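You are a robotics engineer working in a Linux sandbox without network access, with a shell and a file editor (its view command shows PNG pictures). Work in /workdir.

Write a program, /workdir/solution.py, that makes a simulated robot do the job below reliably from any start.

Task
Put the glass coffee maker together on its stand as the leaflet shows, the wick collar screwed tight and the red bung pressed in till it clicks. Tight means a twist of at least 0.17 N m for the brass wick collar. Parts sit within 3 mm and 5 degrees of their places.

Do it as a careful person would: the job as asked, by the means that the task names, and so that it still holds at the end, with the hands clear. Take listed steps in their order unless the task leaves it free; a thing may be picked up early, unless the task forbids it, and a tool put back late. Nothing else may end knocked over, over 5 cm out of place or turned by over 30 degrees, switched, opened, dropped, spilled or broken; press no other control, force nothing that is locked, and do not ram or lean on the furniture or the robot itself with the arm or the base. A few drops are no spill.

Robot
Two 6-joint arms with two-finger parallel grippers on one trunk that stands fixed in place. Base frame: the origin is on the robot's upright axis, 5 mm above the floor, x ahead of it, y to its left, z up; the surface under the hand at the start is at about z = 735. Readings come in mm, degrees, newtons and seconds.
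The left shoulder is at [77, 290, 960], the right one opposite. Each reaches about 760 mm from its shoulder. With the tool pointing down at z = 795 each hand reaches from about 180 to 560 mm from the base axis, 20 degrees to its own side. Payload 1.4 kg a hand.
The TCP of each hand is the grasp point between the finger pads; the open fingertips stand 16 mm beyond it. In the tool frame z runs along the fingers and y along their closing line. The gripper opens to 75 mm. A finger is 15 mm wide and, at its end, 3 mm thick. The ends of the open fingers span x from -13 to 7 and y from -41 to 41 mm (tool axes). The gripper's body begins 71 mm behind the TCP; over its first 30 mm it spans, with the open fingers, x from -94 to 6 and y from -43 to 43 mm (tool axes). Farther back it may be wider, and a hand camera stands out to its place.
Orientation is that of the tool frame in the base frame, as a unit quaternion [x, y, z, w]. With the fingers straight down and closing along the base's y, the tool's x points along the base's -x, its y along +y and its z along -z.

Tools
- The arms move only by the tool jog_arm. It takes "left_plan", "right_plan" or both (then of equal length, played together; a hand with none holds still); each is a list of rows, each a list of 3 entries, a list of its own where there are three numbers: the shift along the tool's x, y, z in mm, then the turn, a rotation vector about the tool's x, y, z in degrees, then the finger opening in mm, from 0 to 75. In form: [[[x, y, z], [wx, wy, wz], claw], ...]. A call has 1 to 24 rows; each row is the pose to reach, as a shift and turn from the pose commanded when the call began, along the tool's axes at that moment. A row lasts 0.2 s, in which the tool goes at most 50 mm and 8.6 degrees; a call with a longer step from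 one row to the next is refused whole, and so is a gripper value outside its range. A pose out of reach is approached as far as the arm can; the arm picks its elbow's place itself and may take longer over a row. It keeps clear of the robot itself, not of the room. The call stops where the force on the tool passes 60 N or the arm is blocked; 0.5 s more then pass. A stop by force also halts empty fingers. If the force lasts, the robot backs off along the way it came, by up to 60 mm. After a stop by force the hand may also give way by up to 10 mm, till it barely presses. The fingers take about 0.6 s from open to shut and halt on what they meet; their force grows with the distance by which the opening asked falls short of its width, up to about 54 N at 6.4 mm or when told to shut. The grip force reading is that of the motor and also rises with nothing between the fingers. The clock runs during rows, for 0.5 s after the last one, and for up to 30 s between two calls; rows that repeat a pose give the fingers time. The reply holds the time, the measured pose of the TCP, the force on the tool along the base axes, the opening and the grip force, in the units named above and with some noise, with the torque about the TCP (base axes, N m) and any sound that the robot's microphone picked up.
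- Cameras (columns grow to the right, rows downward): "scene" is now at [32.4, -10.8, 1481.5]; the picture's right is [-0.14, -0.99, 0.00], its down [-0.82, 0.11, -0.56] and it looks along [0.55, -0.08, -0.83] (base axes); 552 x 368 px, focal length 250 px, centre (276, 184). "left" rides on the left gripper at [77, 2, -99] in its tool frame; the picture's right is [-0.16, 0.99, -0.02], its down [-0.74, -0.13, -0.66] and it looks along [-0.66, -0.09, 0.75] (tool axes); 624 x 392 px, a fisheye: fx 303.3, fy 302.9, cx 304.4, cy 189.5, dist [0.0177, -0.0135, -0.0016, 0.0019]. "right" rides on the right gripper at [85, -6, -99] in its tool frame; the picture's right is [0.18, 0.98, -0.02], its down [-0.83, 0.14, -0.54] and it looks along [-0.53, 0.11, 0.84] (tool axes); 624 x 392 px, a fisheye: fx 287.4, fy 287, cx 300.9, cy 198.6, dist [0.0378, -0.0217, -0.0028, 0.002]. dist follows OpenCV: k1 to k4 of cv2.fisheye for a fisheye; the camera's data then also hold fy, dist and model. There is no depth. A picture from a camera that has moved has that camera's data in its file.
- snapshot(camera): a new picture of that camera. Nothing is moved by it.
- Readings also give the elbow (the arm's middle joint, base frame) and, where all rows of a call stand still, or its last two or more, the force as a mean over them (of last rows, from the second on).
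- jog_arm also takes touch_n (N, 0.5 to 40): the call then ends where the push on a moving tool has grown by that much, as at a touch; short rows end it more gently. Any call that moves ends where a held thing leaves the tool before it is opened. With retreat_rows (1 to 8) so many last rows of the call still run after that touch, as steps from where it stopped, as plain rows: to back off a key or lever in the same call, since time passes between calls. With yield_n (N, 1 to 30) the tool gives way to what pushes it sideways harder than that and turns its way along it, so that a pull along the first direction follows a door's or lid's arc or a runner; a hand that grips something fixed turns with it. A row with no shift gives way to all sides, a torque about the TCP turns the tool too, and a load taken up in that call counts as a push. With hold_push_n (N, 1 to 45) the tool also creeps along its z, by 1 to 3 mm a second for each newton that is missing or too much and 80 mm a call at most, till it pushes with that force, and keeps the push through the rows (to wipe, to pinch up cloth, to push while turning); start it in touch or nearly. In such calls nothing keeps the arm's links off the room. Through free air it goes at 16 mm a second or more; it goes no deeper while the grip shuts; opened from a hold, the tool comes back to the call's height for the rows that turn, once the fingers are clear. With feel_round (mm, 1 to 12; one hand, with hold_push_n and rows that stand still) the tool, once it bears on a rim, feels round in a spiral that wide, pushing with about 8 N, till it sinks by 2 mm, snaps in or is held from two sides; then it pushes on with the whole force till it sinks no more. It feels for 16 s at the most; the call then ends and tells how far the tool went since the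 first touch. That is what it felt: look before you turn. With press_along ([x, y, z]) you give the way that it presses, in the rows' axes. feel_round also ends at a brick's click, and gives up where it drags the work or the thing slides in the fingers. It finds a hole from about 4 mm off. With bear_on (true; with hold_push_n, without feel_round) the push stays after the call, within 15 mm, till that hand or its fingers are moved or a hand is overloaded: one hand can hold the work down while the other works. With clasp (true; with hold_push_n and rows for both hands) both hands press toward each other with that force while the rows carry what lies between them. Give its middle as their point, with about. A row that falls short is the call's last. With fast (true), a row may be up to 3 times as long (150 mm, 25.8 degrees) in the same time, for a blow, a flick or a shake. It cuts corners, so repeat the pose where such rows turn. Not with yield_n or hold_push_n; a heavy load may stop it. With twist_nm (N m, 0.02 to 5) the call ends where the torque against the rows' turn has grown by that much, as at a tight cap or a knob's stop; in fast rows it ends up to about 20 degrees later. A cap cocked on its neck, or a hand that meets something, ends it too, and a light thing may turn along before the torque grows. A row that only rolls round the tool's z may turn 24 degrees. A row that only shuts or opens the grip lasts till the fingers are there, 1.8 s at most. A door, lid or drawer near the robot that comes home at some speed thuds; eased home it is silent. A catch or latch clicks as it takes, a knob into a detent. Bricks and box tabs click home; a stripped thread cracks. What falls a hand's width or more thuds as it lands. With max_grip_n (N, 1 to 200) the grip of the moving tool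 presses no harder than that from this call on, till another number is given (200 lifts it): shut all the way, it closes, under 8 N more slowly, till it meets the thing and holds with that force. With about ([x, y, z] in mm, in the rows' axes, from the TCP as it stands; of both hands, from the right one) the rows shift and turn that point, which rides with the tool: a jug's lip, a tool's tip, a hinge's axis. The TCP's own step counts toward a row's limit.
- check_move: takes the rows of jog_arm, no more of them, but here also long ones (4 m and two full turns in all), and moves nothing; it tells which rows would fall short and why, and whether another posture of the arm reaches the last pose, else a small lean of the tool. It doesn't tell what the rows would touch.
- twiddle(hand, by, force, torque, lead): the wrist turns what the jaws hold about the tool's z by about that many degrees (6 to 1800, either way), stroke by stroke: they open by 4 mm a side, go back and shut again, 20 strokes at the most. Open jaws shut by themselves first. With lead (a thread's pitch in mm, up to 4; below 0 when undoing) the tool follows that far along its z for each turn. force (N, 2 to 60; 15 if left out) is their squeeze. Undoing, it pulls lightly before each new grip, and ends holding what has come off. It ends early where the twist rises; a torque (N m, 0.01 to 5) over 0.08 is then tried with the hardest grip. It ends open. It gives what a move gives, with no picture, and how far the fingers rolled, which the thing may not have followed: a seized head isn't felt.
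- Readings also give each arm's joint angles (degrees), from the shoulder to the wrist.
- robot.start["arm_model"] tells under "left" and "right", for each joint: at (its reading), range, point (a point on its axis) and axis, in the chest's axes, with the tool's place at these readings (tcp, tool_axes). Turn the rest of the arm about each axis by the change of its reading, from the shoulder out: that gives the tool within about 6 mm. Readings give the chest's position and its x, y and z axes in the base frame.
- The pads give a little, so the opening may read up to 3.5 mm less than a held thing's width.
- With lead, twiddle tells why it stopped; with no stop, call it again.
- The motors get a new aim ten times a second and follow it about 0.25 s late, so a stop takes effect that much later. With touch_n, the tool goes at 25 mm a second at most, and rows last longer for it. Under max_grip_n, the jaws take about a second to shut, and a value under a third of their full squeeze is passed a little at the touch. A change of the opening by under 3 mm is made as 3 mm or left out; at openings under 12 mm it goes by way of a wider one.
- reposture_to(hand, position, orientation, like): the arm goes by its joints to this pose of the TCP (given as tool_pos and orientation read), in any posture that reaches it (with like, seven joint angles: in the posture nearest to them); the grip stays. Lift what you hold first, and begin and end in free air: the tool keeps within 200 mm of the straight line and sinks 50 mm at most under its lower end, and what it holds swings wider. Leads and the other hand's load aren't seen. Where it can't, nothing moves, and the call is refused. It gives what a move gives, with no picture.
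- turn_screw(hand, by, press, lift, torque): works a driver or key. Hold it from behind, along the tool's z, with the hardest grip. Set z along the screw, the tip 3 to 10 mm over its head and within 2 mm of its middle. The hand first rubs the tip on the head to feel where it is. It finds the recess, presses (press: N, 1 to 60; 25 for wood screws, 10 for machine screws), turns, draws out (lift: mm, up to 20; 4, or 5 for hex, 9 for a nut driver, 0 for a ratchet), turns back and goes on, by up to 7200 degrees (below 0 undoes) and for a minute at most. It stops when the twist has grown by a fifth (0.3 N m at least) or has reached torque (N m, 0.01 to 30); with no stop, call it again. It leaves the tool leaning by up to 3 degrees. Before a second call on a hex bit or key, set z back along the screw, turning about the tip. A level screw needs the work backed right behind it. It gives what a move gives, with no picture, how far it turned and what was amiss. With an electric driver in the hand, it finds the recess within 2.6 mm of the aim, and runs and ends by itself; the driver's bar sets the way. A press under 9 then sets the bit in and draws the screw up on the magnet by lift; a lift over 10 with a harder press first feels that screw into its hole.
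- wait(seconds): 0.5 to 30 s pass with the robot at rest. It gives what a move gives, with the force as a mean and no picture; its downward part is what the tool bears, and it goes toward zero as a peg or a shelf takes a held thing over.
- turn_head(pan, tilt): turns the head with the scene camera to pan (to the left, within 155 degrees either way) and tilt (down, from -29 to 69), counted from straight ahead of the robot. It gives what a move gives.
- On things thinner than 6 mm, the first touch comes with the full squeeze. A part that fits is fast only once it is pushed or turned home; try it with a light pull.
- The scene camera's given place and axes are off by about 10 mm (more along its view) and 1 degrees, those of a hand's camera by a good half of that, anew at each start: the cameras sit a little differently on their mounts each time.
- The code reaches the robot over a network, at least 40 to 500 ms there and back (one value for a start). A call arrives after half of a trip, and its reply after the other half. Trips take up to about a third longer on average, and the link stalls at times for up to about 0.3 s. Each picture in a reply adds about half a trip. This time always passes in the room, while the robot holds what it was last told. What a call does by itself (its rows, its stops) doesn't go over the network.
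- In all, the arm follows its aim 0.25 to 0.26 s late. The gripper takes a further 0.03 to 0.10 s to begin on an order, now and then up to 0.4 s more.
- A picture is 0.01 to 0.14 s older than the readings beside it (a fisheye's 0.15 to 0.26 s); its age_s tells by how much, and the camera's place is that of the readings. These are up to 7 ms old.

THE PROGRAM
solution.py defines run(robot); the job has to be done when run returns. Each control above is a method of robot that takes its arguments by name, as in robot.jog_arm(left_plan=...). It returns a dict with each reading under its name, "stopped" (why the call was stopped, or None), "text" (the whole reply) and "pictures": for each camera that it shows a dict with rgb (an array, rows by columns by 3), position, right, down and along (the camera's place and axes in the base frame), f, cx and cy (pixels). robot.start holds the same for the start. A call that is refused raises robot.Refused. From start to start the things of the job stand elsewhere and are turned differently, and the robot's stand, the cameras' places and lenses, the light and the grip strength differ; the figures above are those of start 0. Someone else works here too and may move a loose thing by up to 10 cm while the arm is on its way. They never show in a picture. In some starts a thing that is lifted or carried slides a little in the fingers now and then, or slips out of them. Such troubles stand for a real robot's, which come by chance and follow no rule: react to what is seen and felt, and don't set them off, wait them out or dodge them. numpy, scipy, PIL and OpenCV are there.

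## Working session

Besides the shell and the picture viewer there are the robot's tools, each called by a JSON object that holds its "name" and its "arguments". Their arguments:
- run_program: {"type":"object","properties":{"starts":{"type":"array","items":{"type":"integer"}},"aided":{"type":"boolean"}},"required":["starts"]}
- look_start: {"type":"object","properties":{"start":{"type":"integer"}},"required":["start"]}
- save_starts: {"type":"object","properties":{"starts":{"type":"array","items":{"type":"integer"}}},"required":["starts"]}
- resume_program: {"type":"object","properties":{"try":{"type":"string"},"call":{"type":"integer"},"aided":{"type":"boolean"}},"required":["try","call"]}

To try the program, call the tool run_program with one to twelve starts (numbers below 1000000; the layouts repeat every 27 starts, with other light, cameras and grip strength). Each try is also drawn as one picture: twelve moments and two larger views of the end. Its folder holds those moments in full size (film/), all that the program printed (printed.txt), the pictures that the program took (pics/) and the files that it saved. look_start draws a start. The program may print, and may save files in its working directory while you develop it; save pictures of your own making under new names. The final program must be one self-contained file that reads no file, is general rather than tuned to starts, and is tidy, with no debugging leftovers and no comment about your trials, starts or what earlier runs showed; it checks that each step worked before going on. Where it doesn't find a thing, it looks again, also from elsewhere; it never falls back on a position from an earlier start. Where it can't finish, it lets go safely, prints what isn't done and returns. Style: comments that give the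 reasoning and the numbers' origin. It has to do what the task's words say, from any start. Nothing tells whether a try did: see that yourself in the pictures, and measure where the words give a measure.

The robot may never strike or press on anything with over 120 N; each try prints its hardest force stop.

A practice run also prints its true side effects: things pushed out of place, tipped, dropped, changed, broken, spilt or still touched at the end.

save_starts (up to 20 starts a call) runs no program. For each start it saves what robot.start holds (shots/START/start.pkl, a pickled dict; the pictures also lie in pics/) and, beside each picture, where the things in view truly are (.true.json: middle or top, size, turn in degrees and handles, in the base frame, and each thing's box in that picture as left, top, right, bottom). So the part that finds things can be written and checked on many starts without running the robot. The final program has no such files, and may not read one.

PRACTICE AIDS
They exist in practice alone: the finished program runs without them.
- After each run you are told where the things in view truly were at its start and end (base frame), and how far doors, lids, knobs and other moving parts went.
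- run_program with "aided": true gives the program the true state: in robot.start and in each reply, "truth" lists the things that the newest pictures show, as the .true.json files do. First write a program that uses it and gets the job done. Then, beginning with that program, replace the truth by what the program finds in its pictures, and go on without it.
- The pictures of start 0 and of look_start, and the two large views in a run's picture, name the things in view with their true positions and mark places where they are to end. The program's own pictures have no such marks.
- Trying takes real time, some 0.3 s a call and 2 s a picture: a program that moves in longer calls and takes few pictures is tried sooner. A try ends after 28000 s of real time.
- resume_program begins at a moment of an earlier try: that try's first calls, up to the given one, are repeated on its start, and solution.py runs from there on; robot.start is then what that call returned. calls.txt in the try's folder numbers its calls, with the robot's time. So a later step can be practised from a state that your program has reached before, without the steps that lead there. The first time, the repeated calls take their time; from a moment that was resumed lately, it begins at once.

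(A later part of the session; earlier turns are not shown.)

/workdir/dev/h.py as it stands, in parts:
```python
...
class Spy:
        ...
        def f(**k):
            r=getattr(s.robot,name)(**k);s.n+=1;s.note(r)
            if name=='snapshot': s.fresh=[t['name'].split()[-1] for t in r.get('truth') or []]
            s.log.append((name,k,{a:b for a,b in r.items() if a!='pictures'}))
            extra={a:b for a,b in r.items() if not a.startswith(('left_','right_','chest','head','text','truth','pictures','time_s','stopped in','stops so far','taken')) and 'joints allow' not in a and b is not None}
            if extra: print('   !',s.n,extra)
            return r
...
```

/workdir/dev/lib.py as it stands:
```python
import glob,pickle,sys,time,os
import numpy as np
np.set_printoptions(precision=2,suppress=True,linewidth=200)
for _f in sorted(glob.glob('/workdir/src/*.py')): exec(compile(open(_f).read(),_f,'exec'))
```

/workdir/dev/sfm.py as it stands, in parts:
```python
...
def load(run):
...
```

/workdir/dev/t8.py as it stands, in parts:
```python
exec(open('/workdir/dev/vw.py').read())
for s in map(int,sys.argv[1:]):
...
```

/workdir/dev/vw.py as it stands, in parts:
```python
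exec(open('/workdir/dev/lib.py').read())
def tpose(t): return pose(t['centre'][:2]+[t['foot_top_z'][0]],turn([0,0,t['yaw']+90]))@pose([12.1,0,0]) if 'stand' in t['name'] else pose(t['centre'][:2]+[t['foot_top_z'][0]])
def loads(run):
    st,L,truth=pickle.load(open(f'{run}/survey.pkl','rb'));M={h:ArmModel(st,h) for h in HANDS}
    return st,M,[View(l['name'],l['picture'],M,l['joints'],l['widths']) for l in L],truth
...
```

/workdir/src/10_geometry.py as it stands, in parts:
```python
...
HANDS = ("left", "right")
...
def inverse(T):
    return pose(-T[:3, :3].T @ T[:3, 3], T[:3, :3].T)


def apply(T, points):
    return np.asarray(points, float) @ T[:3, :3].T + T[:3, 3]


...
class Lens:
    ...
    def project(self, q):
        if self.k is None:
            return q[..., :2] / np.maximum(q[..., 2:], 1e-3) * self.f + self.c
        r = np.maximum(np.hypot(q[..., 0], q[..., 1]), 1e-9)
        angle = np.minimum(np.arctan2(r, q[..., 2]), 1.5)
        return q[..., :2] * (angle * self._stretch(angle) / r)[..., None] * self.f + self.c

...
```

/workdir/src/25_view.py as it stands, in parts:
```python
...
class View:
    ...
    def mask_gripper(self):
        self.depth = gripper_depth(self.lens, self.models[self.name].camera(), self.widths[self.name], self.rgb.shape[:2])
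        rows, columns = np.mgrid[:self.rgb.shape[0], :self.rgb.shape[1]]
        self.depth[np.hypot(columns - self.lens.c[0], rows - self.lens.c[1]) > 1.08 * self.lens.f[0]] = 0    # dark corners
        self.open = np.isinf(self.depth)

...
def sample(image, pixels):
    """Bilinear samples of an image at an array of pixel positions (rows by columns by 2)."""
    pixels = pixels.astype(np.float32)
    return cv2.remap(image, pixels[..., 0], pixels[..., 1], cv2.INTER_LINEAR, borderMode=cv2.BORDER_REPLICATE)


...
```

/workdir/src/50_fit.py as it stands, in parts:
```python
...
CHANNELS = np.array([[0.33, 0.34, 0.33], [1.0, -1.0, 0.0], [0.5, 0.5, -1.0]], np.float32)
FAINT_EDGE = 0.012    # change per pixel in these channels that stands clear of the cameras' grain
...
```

View /workdir/v/a.png

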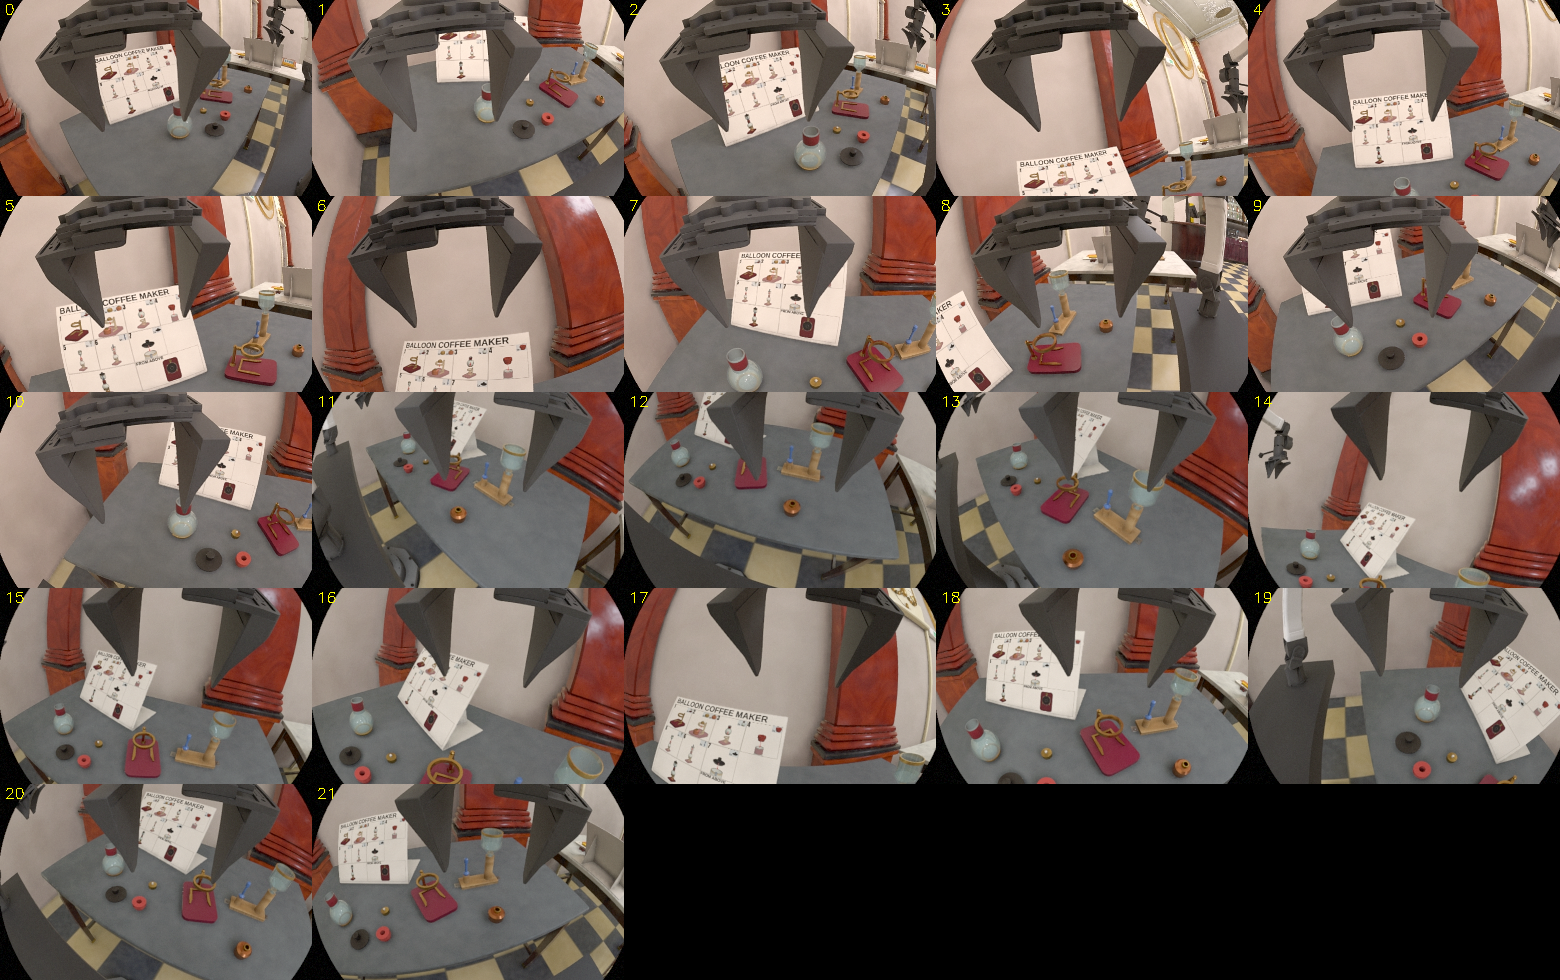

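{"name": "run_program", "arguments": {"starts": [6,7,8,9,10,11,12,13], "aided": true}}

```text
start 6: the program ran to its end; ended at 91 s after 72 calls; force stops 0; side effects: none; picture: runs/015_start6/film.png
truly, at the start (base frame, mm): coffee maker stand middle [513.0, 2.0, 782.0], turned -93.0 degrees; copper spirit burner middle [404.0, 106.0, 756.0], turned -99.0 degrees; glass globe middle [461.0, 268.0, 799.0], turned -86.0 degrees; glass funnel middle [565.0, -294.0, 848.0], turned -88.0 degrees; blue filter rod middle [561.0, -204.0, 803.0], turned -88.0 degrees; black funnel lid middle [381.0, -173.0, 754.0], turned -54.0 degrees; brass wick collar middle [311.0, 214.0, 748.0], turned -80.0 degrees; red rubber bung middle [503.0, 153.0, 750.0], turned -93.0 degrees; leaflet middle [728.0, 216.0, 870.0], turned -83.0 degrees
truly, at the end (base frame, mm): coffee maker stand middle [513.0, 2.0, 782.0], turned -93.0 degrees; copper spirit burner middle [404.0, 106.0, 756.0], turned -99.0 degrees; glass globe middle [461.0, 268.0, 799.0], turned -86.0 degrees; glass funnel middle [565.0, -294.0, 848.0], turned -88.0 degrees; blue filter rod middle [561.0, -204.0, 803.0], turned -88.0 degrees; black funnel lid middle [381.0, -173.0, 754.0], turned -54.0 degrees; brass wick collar middle [311.0, 214.0, 748.0], turned -80.0 degrees; red rubber bung middle [503.0, 153.0, 750.0], turned -93.0 degrees
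   ! 7 {'taken': ''}
   ! 10 {'taken': ''}
   ! 13 {'taken': ''}
   ! 16 {'taken': ''}
   ! 19 {'taken': ''}
   ! 22 {'taken': ''}
   ! 25 {'taken': ''}
   ! 28 {'taken': ''}
   ! 31 {'taken': ''}
   ! 34 {'taken': ''}
   ! 37 {'taken': ''}
   ! 41 {'taken': ''}
   ! 44 {'taken': ''}
   ! 47 {'taken': ''}
   ! 50 {'taken': ''}
   ! 53 {'taken': ''}
   ! 56 {'taken': ''}
   ! 59 {'taken': ''}
   ! 62 {'taken': ''}
   ! 65 {'taken': ''}
   ! 68 {'taken': ''}
   ! 71 {'taken': ''}
91.2

start 7: the program ran to its end; ended at 89 s after 72 calls; force stops 0; side effects: none; picture: runs/015_start7/film.png
truly, at the start (base frame, mm): coffee maker stand middle [498.0, -82.0, 792.0], turned -59.0 degrees; copper spirit burner middle [416.0, 115.0, 766.0], turned -83.0 degrees; glass globe middle [513.0, 250.0, 810.0], turned -100.0 degrees; glass funnel middle [538.0, -354.0, 858.0], turned -93.0 degrees; blue filter rod middle [543.0, -264.0, 813.0], turned -93.0 degrees; black funnel lid middle [423.0, -255.0, 765.0], turned -85.0 degrees; brass wick collar middle [517.0, 70.0, 758.0], turned -120.0 degrees; red rubber bung middle [362.0, 202.0, 761.0], turned -90.0 degrees
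truly, at the end (base frame, mm): coffee maker stand middle [498.0, -82.0, 792.0], turned -59.0 degrees; copper spirit burner middle [416.0, 115.0, 766.0], turned -83.0 degrees; glass globe middle [513.0, 250.0, 810.0], turned -100.0 degrees; glass funnel middle [538.0, -354.0, 858.0], turned -93.0 degrees; blue filter rod middle [543.0, -264.0, 813.0], turned -93.0 degrees; black funnel lid middle [423.0, -255.0, 765.0], turned -85.0 degrees; brass wick collar middle [517.0, 70.0, 758.0], turned -120.0 degrees; red rubber bung middle [362.0, 202.0, 761.0], turned -90.0 degrees
   ! 7 {'taken': ''}
   ! 10 {'taken': ''}
   ! 13 {'taken': ''}
   ! 16 {'taken': ''}
   ! 19 {'taken': ''}
   ! 22 {'taken': ''}
   ! 25 {'taken': ''}
   ! 28 {'taken': ''}
   ! 31 {'taken': ''}
   ! 34 {'taken': ''}
   ! 37 {'taken': ''}
   ! 41 {'taken': ''}
   ! 44 {'taken': ''}
   ! 47 {'taken': ''}
   ! 50 {'taken': ''}
   ! 53 {'taken': ''}
   ! 56 {'taken': ''}
   ! 59 {'taken': ''}
   ! 62 {'taken': ''}
   ! 65 {'taken': ''}
   ! 68 {'taken': ''}
   ! 71 {'taken': ''}
88.9

start 8: the program ran to its end; ended at 110 s after 72 calls; force stops 0; side effects: none; picture: runs/015_start8/film.png
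truly, at the start (base frame, mm): coffee maker stand middle [488.0, -115.0, 780.0], turned -54.0 degrees; copper spirit burner middle [431.0, 90.0, 754.0], turned -92.0 degrees; glass globe middle [597.0, 179.0, 798.0], turned -124.0 degrees; glass funnel middle [489.0, -369.0, 846.0], turned -95.0 degrees; blue filter rod middle [498.0, -279.0, 801.0], turned -95.0 degrees; black funnel lid middle [377.0, -334.0, 753.0], turned -106.0 degrees; brass wick collar middle [502.0, 147.0, 746.0], turned -144.0 degrees; red rubber bung middle [378.0, 186.0, 749.0], turned -92.0 degrees
truly, at the end (base frame, mm): coffee maker stand middle [488.0, -115.0, 780.0], turned -54.0 degrees; copper spirit burner middle [431.0, 90.0, 754.0], turned -92.0 degrees; glass globe middle [597.0, 179.0, 798.0], turned -124.0 degrees; glass funnel middle [489.0, -369.0, 846.0], turned -95.0 degrees; blue filter rod middle [498.0, -279.0, 801.0], turned -95.0 degrees; black funnel lid middle [377.0, -334.0, 753.0], turned -106.0 degrees; brass wick collar middle [502.0, 147.0, 746.0], turned -144.0 degrees; red rubber bung middle [378.0, 186.0, 749.0], turned -92.0 degrees
   ! 7 {'taken': ''}
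   ! 10 {'taken': ''}
   ! 13 {'taken': ''}
   ! 16 {'taken': ''}
   ! 19 {'taken': ''}
   ! 22 {'taken': ''}
   ! 25 {'taken': ''}
   ! 28 {'taken': ''}
   ! 31 {'taken': ''}
   ! 34 {'taken': ''}
   ! 37 {'taken': ''}
   ! 41 {'taken': ''}
   ! 44 {'taken': ''}
   ! 47 {'taken': ''}
   ! 50 {'taken': ''}
   ! 53 {'taken': ''}
   ! 56 {'taken': ''}
   ! 59 {'taken': ''}
   ! 62 {'taken': ''}
   ! 65 {'taken': ''}
   ! 68 {'taken': ''}
   ! 71 {'taken': ''}
109.5

start 9: the program ran to its end; ended at 98 s after 72 calls; force stops 0; side effects: none; picture: runs/015_start9/film.png
truly, at the start (base frame, mm): coffee maker stand middle [491.0, 20.0, 783.0], turned -105.0 degrees; copper spirit burner middle [344.0, 127.0, 757.0], turned -74.0 degrees; glass globe middle [453.0, 251.0, 800.0], turned -52.0 degrees; glass funnel middle [564.0, -293.0, 849.0], turned -86.0 degrees; blue filter rod middle [558.0, -203.0, 804.0], turned -86.0 degrees; black funnel lid middle [457.0, -199.0, 755.0], turned -103.0 degrees; brass wick collar middle [525.0, 160.0, 749.0], turned -111.0 degrees; red rubber bung middle [276.0, 246.0, 751.0], turned -104.0 degrees; leaflet middle [758.0, 215.0, 870.0], turned -88.0 degrees
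truly, at the end (base frame, mm): coffee maker stand middle [491.0, 20.0, 783.0], turned -105.0 degrees; copper spirit burner middle [344.0, 127.0, 757.0], turned -74.0 degrees; glass globe middle [453.0, 251.0, 800.0], turned -52.0 degrees; glass funnel middle [564.0, -293.0, 849.0], turned -86.0 degrees; blue filter rod middle [558.0, -203.0, 804.0], turned -86.0 degrees; black funnel lid middle [457.0, -199.0, 755.0], turned -103.0 degrees; brass wick collar middle [525.0, 160.0, 749.0], turned -111.0 degrees; red rubber bung middle [276.0, 246.0, 751.0], turned -104.0 degrees
   ! 7 {'taken': ''}
   ! 10 {'taken': ''}
   ! 13 {'taken': ''}
   ! 16 {'taken': ''}
   ! 19 {'taken': ''}
   ! 22 {'taken': ''}
   ! 25 {'taken': ''}
   ! 28 {'taken': ''}
   ! 31 {'taken': ''}
   ! 34 {'taken': ''}
   ! 37 {'taken': ''}
   ! 41 {'taken': ''}
   ! 44 {'taken': ''}
   ! 47 {'taken': ''}
   ! 50 {'taken': ''}
   ! 53 {'taken': ''}
   ! 56 {'taken': ''}
   ! 59 {'taken': ''}
   ! 62 {'taken': ''}
   ! 65 {'taken': ''}
   ! 68 {'taken': ''}
   ! 71 {'taken': ''}
97.5

start 10: the program ran to its end; ended at 91 s after 72 calls; force stops 0; side effects: none; picture: runs/015_start10/film.png
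truly, at the start (base frame, mm): coffee maker stand middle [485.0, -12.0, 775.0], turned -109.0 degrees; copper spirit burner middle [380.0, 303.0, 749.0], turned -62.0 degrees; glass globe middle [514.0, 297.0, 793.0], turned -120.0 degrees; glass funnel middle [575.0, -279.0, 841.0], turned -87.0 degrees; blue filter rod middle [570.0, -189.0, 796.0], turned -87.0 degrees; black funnel lid middle [375.0, 183.0, 748.0], turned -62.0 degrees; brass wick collar middle [553.0, 224.0, 741.0], turned -57.0 degrees; red rubber bung middle [439.0, -236.0, 744.0], turned -59.0 degrees; leaflet middle [713.0, 252.0, 863.0], turned -82.0 degrees
truly, at the end (base frame, mm): coffee maker stand middle [485.0, -12.0, 775.0], turned -109.0 degrees; copper spirit burner middle [380.0, 303.0, 749.0], turned -62.0 degrees; glass globe middle [514.0, 297.0, 793.0], turned -120.0 degrees; glass funnel middle [575.0, -279.0, 841.0], turned -87.0 degrees; blue filter rod middle [570.0, -189.0, 796.0], turned -87.0 degrees; black funnel lid middle [375.0, 183.0, 748.0], turned -62.0 degrees; brass wick collar middle [553.0, 224.0, 741.0], turned -57.0 degrees; red rubber bung middle [439.0, -236.0, 744.0], turned -59.0 degrees
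   ! 7 {'taken': ''}
   ! 10 {'taken': ''}
   ! 13 {'taken': ''}
   ! 16 {'taken': ''}
   ! 19 {'taken': ''}
   ! 22 {'taken': ''}
   ! 25 {'taken': ''}
   ! 28 {'taken': ''}
   ! 31 {'taken': ''}
   ! 34 {'taken': ''}
   ! 37 {'taken': ''}
   ! 41 {'taken': ''}
   ! 44 {'taken': ''}
   ! 47 {'taken': ''}
   ! 50 {'taken': ''}
   ! 53 {'taken': ''}
   ! 56 {'taken': ''}
   ! 59 {'taken': ''}
   ! 62 {'taken': ''}
   ! 65 {'taken': ''}
   ! 68 {'taken': ''}
   ! 71 {'taken': ''}
91.2

start 11: the program ran to its end; ended at 116 s after 72 calls; force stops 0; side effects: none; picture: runs/015_start11/film.png
truly, at the start (base frame, mm): coffee maker stand middle [492.0, 55.0, 781.0], turned -80.0 degrees; copper spirit burner middle [429.0, 154.0, 755.0], turned -60.0 degrees; glass globe middle [527.0, 275.0, 799.0], turned -101.0 degrees; glass funnel middle [575.0, -273.0, 847.0], turned -84.0 degrees; blue filter rod middle [566.0, -184.0, 802.0], turned -84.0 degrees; black funnel lid middle [365.0, -148.0, 754.0], turned -121.0 degrees; brass wick collar middle [530.0, 176.0, 747.0], turned -108.0 degrees; red rubber bung middle [328.0, 192.0, 750.0], turned -67.0 degrees; leaflet middle [713.0, 292.0, 869.0], turned -90.0 degrees
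truly, at the end (base frame, mm): coffee maker stand middle [492.0, 55.0, 781.0], turned -80.0 degrees; copper spirit burner middle [429.0, 154.0, 755.0], turned -60.0 degrees; glass globe middle [527.0, 275.0, 799.0], turned -101.0 degrees; glass funnel middle [575.0, -273.0, 847.0], turned -84.0 degrees; blue filter rod middle [566.0, -184.0, 802.0], turned -84.0 degrees; black funnel lid middle [365.0, -148.0, 754.0], turned -121.0 degrees; brass wick collar middle [530.0, 176.0, 747.0], turned -108.0 degrees; red rubber bung middle [328.0, 192.0, 750.0], turned -67.0 degrees
   ! 7 {'taken': ''}
   ! 10 {'taken': ''}
   ! 13 {'taken': ''}
   ! 16 {'taken': ''}
   ! 19 {'taken': ''}
   ! 22 {'taken': ''}
   ! 25 {'taken': ''}
   ! 28 {'taken': ''}
   ! 31 {'taken': ''}
   ! 34 {'taken': ''}
   ! 37 {'taken': ''}
   ! 41 {'taken': ''}
   ! 44 {'taken': ''}
   ! 47 {'taken': ''}
   ! 50 {'taken': ''}
   ! 53 {'taken': ''}
   ! 56 {'taken': ''}
   ! 59 {'taken': ''}
   ! 62 {'taken': ''}
   ! 65 {'taken': ''}
   ! 68 {'taken': ''}
   ! 71 {'taken': ''}
115.8

start 12: the program ran to its end; ended at 100 s after 72 calls; force stops 0; side effects: none; picture: runs/015_start12/film.png
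truly, at the start (base frame, mm): coffee maker stand middle [503.0, -31.0, 781.0], turned -106.0 degrees; copper spirit burner middle [437.0, 88.0, 755.0], turned -93.0 degrees; glass globe middle [459.0, 324.0, 798.0], turned -81.0 degrees; glass funnel middle [558.0, -294.0, 847.0], turned -88.0 degrees; blue filter rod middle [554.0, -205.0, 802.0], turned -88.0 degrees; black funnel lid middle [439.0, -254.0, 753.0], turned -134.0 degrees; brass wick collar middle [515.0, 125.0, 747.0], turned -82.0 degrees; red rubber bung middle [302.0, 139.0, 749.0], turned -50.0 degrees; leaflet middle [712.0, 276.0, 868.0], turned -98.0 degrees
truly, at the end (base frame, mm): coffee maker stand middle [503.0, -31.0, 781.0], turned -106.0 degrees; copper spirit burner middle [437.0, 88.0, 755.0], turned -93.0 degrees; glass globe middle [459.0, 324.0, 798.0], turned -81.0 degrees; glass funnel middle [558.0, -294.0, 847.0], turned -88.0 degrees; blue filter rod middle [554.0, -205.0, 802.0], turned -88.0 degrees; black funnel lid middle [439.0, -254.0, 753.0], turned -134.0 degrees; brass wick collar middle [515.0, 125.0, 747.0], turned -82.0 degrees; red rubber bung middle [302.0, 139.0, 749.0], turned -50.0 degrees
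   ! 7 {'taken': ''}
   ! 10 {'taken': ''}
   ! 13 {'taken': ''}
   ! 16 {'taken': ''}
   ! 19 {'taken': ''}
   ! 22 {'taken': ''}
   ! 25 {'taken': ''}
   ! 28 {'taken': ''}
   ! 31 {'taken': ''}
   ! 34 {'taken': ''}
   ! 37 {'taken': ''}
   ! 41 {'taken': ''}
   ! 44 {'taken': ''}
   ! 47 {'taken': ''}
   ! 50 {'taken': ''}
   ! 53 {'taken': ''}
   ! 56 {'taken': ''}
   ! 59 {'taken': ''}
   ! 62 {'taken': ''}
   ! 65 {'taken': ''}
   ! 68 {'taken': ''}
   ! 71 {'taken': ''}
99.4

start 13: the program ran to its end; ended at 98 s after 72 calls; force stops 0; side effects: none; picture: runs/015_start13/film.png
truly, at the start (base frame, mm): coffee maker stand middle [466.0, 102.0, 783.0], turned -97.0 degrees; copper spirit burner middle [316.0, 161.0, 757.0], turned -72.0 degrees; glass globe middle [488.0, 371.0, 800.0], turned -108.0 degrees; glass funnel middle [558.0, -239.0, 849.0], turned -83.0 degrees; blue filter rod middle [547.0, -150.0, 804.0], turned -83.0 degrees; black funnel lid middle [449.0, -227.0, 755.0], turned -101.0 degrees; brass wick collar middle [359.0, 314.0, 749.0], turned -41.0 degrees; red rubber bung middle [501.0, 243.0, 751.0], turned -55.0 degrees; leaflet middle [760.0, 356.0, 871.0], turned -83.0 degrees
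truly, at the end (base frame, mm): coffee maker stand middle [466.0, 102.0, 783.0], turned -97.0 degrees; copper spirit burner middle [316.0, 161.0, 757.0], turned -72.0 degrees; glass globe middle [488.0, 371.0, 800.0], turned -108.0 degrees; glass funnel middle [558.0, -239.0, 849.0], turned -83.0 degrees; blue filter rod middle [547.0, -150.0, 804.0], turned -83.0 degrees; black funnel lid middle [449.0, -227.0, 755.0], turned -101.0 degrees; brass wick collar middle [359.0, 314.0, 749.0], turned -41.0 degrees; red rubber bung middle [501.0, 243.0, 751.0], turned -55.0 degrees
   ! 7 {'taken': ''}
   ! 10 {'taken': ''}
   ! 13 {'taken': ''}
   ! 16 {'taken': ''}
   ! 19 {'taken': ''}
   ! 22 {'taken': ''}
   ! 25 {'taken': ''}
   ! 28 {'taken': ''}
   ! 31 {'taken': ''}
   ! 34 {'taken': ''}
   ! 37 {'taken': ''}
   ! 41 {'taken': ''}
   ! 44 {'taken': ''}
   ! 47 {'taken': ''}
   ! 50 {'taken': ''}
   ! 53 {'taken': ''}
   ! 56 {'taken': ''}
   ! 59 {'taken': ''}
   ! 62 {'taken': ''}
   ! 65 {'taken': ''}
   ! 68 {'taken': ''}
   ! 71 {'taken': ''}
97.5
```

```bash
cd /workdir && (python3 dev/t8.py 2 3 4 6 7 8 > /tmp/a.txt & python3 dev/t8.py 9 10 11 12 13 > /tmp/b.txt; wait); grep -h "table pts" /tmp/a.txt /tmp/b.txt
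cat > src/55_search.py <<'E'


# ------------------------------------------------------ searching the table

CELL = 2.0    # mm per cell of the maps of the table
# The circles (radius, height) by which each part is first picked out.
MARKS = {"stand": [(37, 84), (30.5, 84)], "collar": [(15, 0), (15, 12.5)], "burner": [(26, 0), (26, 23.2), (10, 38)],
         "bung": [(22, 14.3), (22, 26.7), (8, 26.7)], "lid": [(38, 6.6), (38, 9.6)],
         "globe": [(44.3, 42.5), (21.2, 93), (21.2, 122.3), (17.7, 125)], "funnel": [(36.7, 199), (36.7, 207), (33, 207)]}


class EdgeMaps:
    """The views laid onto level planes. At its own height a level circle is a circle in all of
    them and its edges add up; everything else lands somewhere different for each view."""

    def __init__(self, views, low, high):
        self.views, self.low, self.layers = views, np.array(low, float), {}
        self.coarse = np.ceil((np.array(high) - low) / (8 * CELL)).astype(int)

    def layer(self, height):
        """Mean edge direction per cell as a complex number at twice its angle, so that its sign drops out."""
        if height not in self.layers:
            x, y = self.low[:, None, None] + CELL * (8 * np.indices(self.coarse) + 3.5)
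            total, count, size = 0, 0, tuple(8 * self.coarse[::-1])
            for view in self.views:
                local = apply(inverse(view.T), np.dstack([x, y, np.full_like(x, height)]))
                pixels = cv2.resize(view.lens.project(local).astype(np.float32), size)
                seen = cv2.erode(cv2.remap(view.open.astype(np.float32), pixels, None, cv2.INTER_NEAREST), np.ones((3, 3)))
                colour = cv2.transform(sample(view.smooth, pixels), CHANNELS)
                gradient = cv2.Sobel(colour, -1, 0, 1, scale=0.125) + 1j * cv2.Sobel(colour, -1, 1, 0, scale=0.125)
                doubled = np.einsum("ijk,ijk->ij", gradient, gradient)
                total, count = total + seen * doubled / (np.abs(doubled) + FAINT_EDGE ** 2), count + seen
            self.layers[height] = total / (count + 0.1 * len(self.views))
        return self.layers[height]

    def score(self, name, foot):
        """How well the part's circles show round each cell, from 0 to 1."""
        total = 0
        for radius, height in MARKS[name]:
            offsets = np.arange(-(radius // CELL) - 3, radius // CELL + 4) * CELL
            place = offsets[:, None] + 1j * offsets
            ring = np.exp(-0.5 * ((np.abs(place) - radius) / 1.2) ** 2)
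            kernel = ring * np.exp(2j * np.angle(place)) / ring.sum()
            layer = self.layer(3 * round((foot + height) / 3))
            total = total + cv2.filter2D(layer.real, -1, kernel.real) + cv2.filter2D(layer.imag, -1, kernel.imag)
        return total / len(MARKS[name])

    def peaks(self, name, feet, count):
        """The best (score, position) pairs for a part whose foot is at one of these heights."""
        scores = np.array([self.score(name, foot) for foot in feet])
        best = scores.max(0)
        cells = np.argwhere(best == ndimage.maximum_filter(best, 9))
        cells = cells[np.argsort(-best[tuple(cells.T)])[:count]]
        return [(float(best[i, j]), np.r_[self.low + CELL * np.array([i, j]), feet[scores[:, i, j].argmax()]]) for i, j in cells]
E
cat >> dev/vw.py <<'E'
def calibrated(s):
    run=glob.glob(f'runs/01[45]_start{s}')[0];st,M,V,truth=loads(run);E,X=pickle.load(open(f'{run}/cal.pkl','rb'))
    for h in HANDS: M[h].error[:]=E[h]
    for v in V: v.place();v.mask_gripper()
    return st,M,V,truth,X
E
cat > dev/t9.py <<'E'
exec(open('/workdir/dev/vw.py').read())
for s in map(int,sys.argv[1:]):
    st,M,V,truth,X=calibrated(s);t=time.time();zt=truth['stand']['foot_top_z'][0]
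    m=EdgeMaps(V,(220,-560),(720,520));feet=np.arange(708,762,3);o=''
    for n in MARKS:
        P=m.peaks(n,feet,4);T=tpose(truth[n])
        ok=[np.linalg.norm(p[:2]-T[:2,3])<15 for _,p in P]
        wrong=[(sc,p) for (sc,p),k in zip(P,ok) if not k][0]
        near=min(MARKS,key=lambda k:np.linalg.norm(tpose(truth[k])[:2,3]-wrong[1][:2]));d=np.linalg.norm(tpose(truth[near])[:2,3]-wrong[1][:2])
        g=P[ok.index(True)] if any(ok) else (0,[0,0,0])
        o+=' %s %.2f(%+d)/%.2f%s'%(n[:3],g[0],g[1][2]-zt,wrong[0],near[:3] if d<25 else '---')
    print(s,'%.0fs'%(time.time()-t),o,flush=True)
E
(python3 dev/t9.py 0 1 2 3 4 5 6 > /tmp/a.txt & python3 dev/t9.py 7 8 9 10 11 12 13 > /tmp/b.txt; wait); cat /tmp/a.txt /tmp/b.txt
```

```text
2 t 8 {'left': 1278, 'right': 1494} 498 table pts 37 [1.0, 1.0]
3 t 7 {'left': 1369, 'right': 1424} 519 table pts 44 [1.0, 1.0]
4 t 9 {'left': 1786, 'right': 1291} 583 table pts 36 [1.0, 1.0]
6 t 7 {'left': 1761, 'right': 1511} 618 table pts 52 [1.0, 1.0]
7 t 8 {'left': 1103, 'right': 866} 387 table pts 39 [0.99, 1.0]
8 t 8 {'left': 1786, 'right': 1241} 544 table pts 51 [1.0, 1.0]
9 t 10 {'left': 1623, 'right': 1295} 542 table pts 34 [1.0, 1.0]
10 t 10 {'left': 1638, 'right': 1076} 530 table pts 42 [1.0, 0.99]
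11 t 8 {'left': 1281, 'right': 906} 444 table pts 34 [1.0, 1.0]
12 t 13 {'left': 2277, 'right': 1391} 673 table pts 53 [1.0, 1.0]
13 t 7 {'left': 1469, 'right': 1171} 490 table pts 55 [1.0, 1.0]
0 12s  sta 0.66(-6)/0.19glo col 0.59(-3)/0.46bun bur 0.51(-6)/0.39bun bun 0.67(-6)/0.42bur lid 0.68(-3)/0.41glo glo 0.40(-6)/0.14sta fun 0.56(-9)/0.11---
1 12s  sta 0.63(-6)/0.18glo col 0.56(-3)/0.44bun bur 0.52(-3)/0.34bun bun 0.63(-6)/0.46bur lid 0.55(-3)/0.37glo glo 0.41(-9)/0.16sta fun 0.48(-6)/0.11---
2 13s  sta 0.72(-4)/0.17glo col 0.57(-1)/0.45bun bur 0.54(-1)/0.34bun bun 0.65(-4)/0.47bur lid 0.59(-1)/0.44glo glo 0.49(-7)/0.16sta fun 0.53(-4)/0.16---
3 12s  sta 0.72(-5)/0.21--- col 0.55(-5)/0.42bun bur 0.56(-5)/0.36bun bun 0.66(-5)/0.48bur lid 0.60(-2)/0.43glo glo 0.42(-8)/0.18sta fun 0.59(-8)/0.16---
4 12s  sta 0.72(-3)/0.16glo col 0.59(+0)/0.43bun bur 0.53(-6)/0.34bun bun 0.65(-6)/0.48bur lid 0.57(-3)/0.40glo glo 0.43(-6)/0.16sta fun 0.56(-6)/0.13---
5 12s  sta 0.70(-9)/0.19--- col 0.58(-6)/0.44bun bur 0.54(-9)/0.37bun bun 0.68(-9)/0.46bur lid 0.62(-6)/0.41glo glo 0.48(-12)/0.23--- fun 0.56(-9)/0.14---
6 12s  sta 0.71(-5)/0.18--- col 0.59(+1)/0.45bun bur 0.57(-5)/0.36bun bun 0.65(-5)/0.50bur lid 0.57(-2)/0.43glo glo 0.44(-5)/0.22--- fun 0.56(-8)/0.23---
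7 12s  sta 0.70(-6)/0.18glo col 0.56(-6)/0.38bun bur 0.56(-6)/0.35bun bun 0.64(-3)/0.48bur lid 0.61(-6)/0.39glo glo 0.41(-6)/0.19sta fun 0.53(-9)/0.13---
8 12s  sta 0.70(-6)/0.19--- col 0.56(-3)/0.43bun bur 0.58(-6)/0.36bun bun 0.67(-3)/0.49bur lid 0.55(-3)/0.44glo glo 0.49(-9)/0.17sta fun 0.55(-6)/0.12---
9 13s  sta 0.71(-3)/0.21--- col 0.47(-3)/0.34bur bur 0.54(-3)/0.32bun bun 0.57(+0)/0.45bur lid 0.65(+0)/0.38glo glo 0.38(-3)/0.22--- fun 0.57(-3)/0.15---
10 12s  sta 0.72(-4)/0.18--- col 0.50(-4)/0.40bun bur 0.52(-4)/0.36bun bun 0.66(-4)/0.43bur lid 0.61(-1)/0.41glo glo 0.47(-7)/0.19--- fun 0.58(-7)/0.24---
11 12s  sta 0.00(-736)/0.69sta col 0.00(-736)/0.50col bur 0.00(-736)/0.53bur bun 0.00(-736)/0.67bun lid 0.54(-1)/0.41glo glo 0.00(-736)/0.47glo fun 0.58(-4)/0.23---
12 12s  sta 0.70(-7)/0.17glo col 0.55(-7)/0.43bun bur 0.54(-7)/0.38bun bun 0.67(-4)/0.46bur lid 0.63(-7)/0.38glo glo 0.41(-7)/0.17sta fun 0.54(-10)/0.17---
13 12s  sta 0.71(-6)/0.20--- col 0.57(-3)/0.42bun bur 0.55(-3)/0.33bun bun 0.61(-6)/0.49bur lid 0.68(-6)/0.38glo glo 0.41(-9)/0.17sta fun 0.60(-9)/0.14---
```

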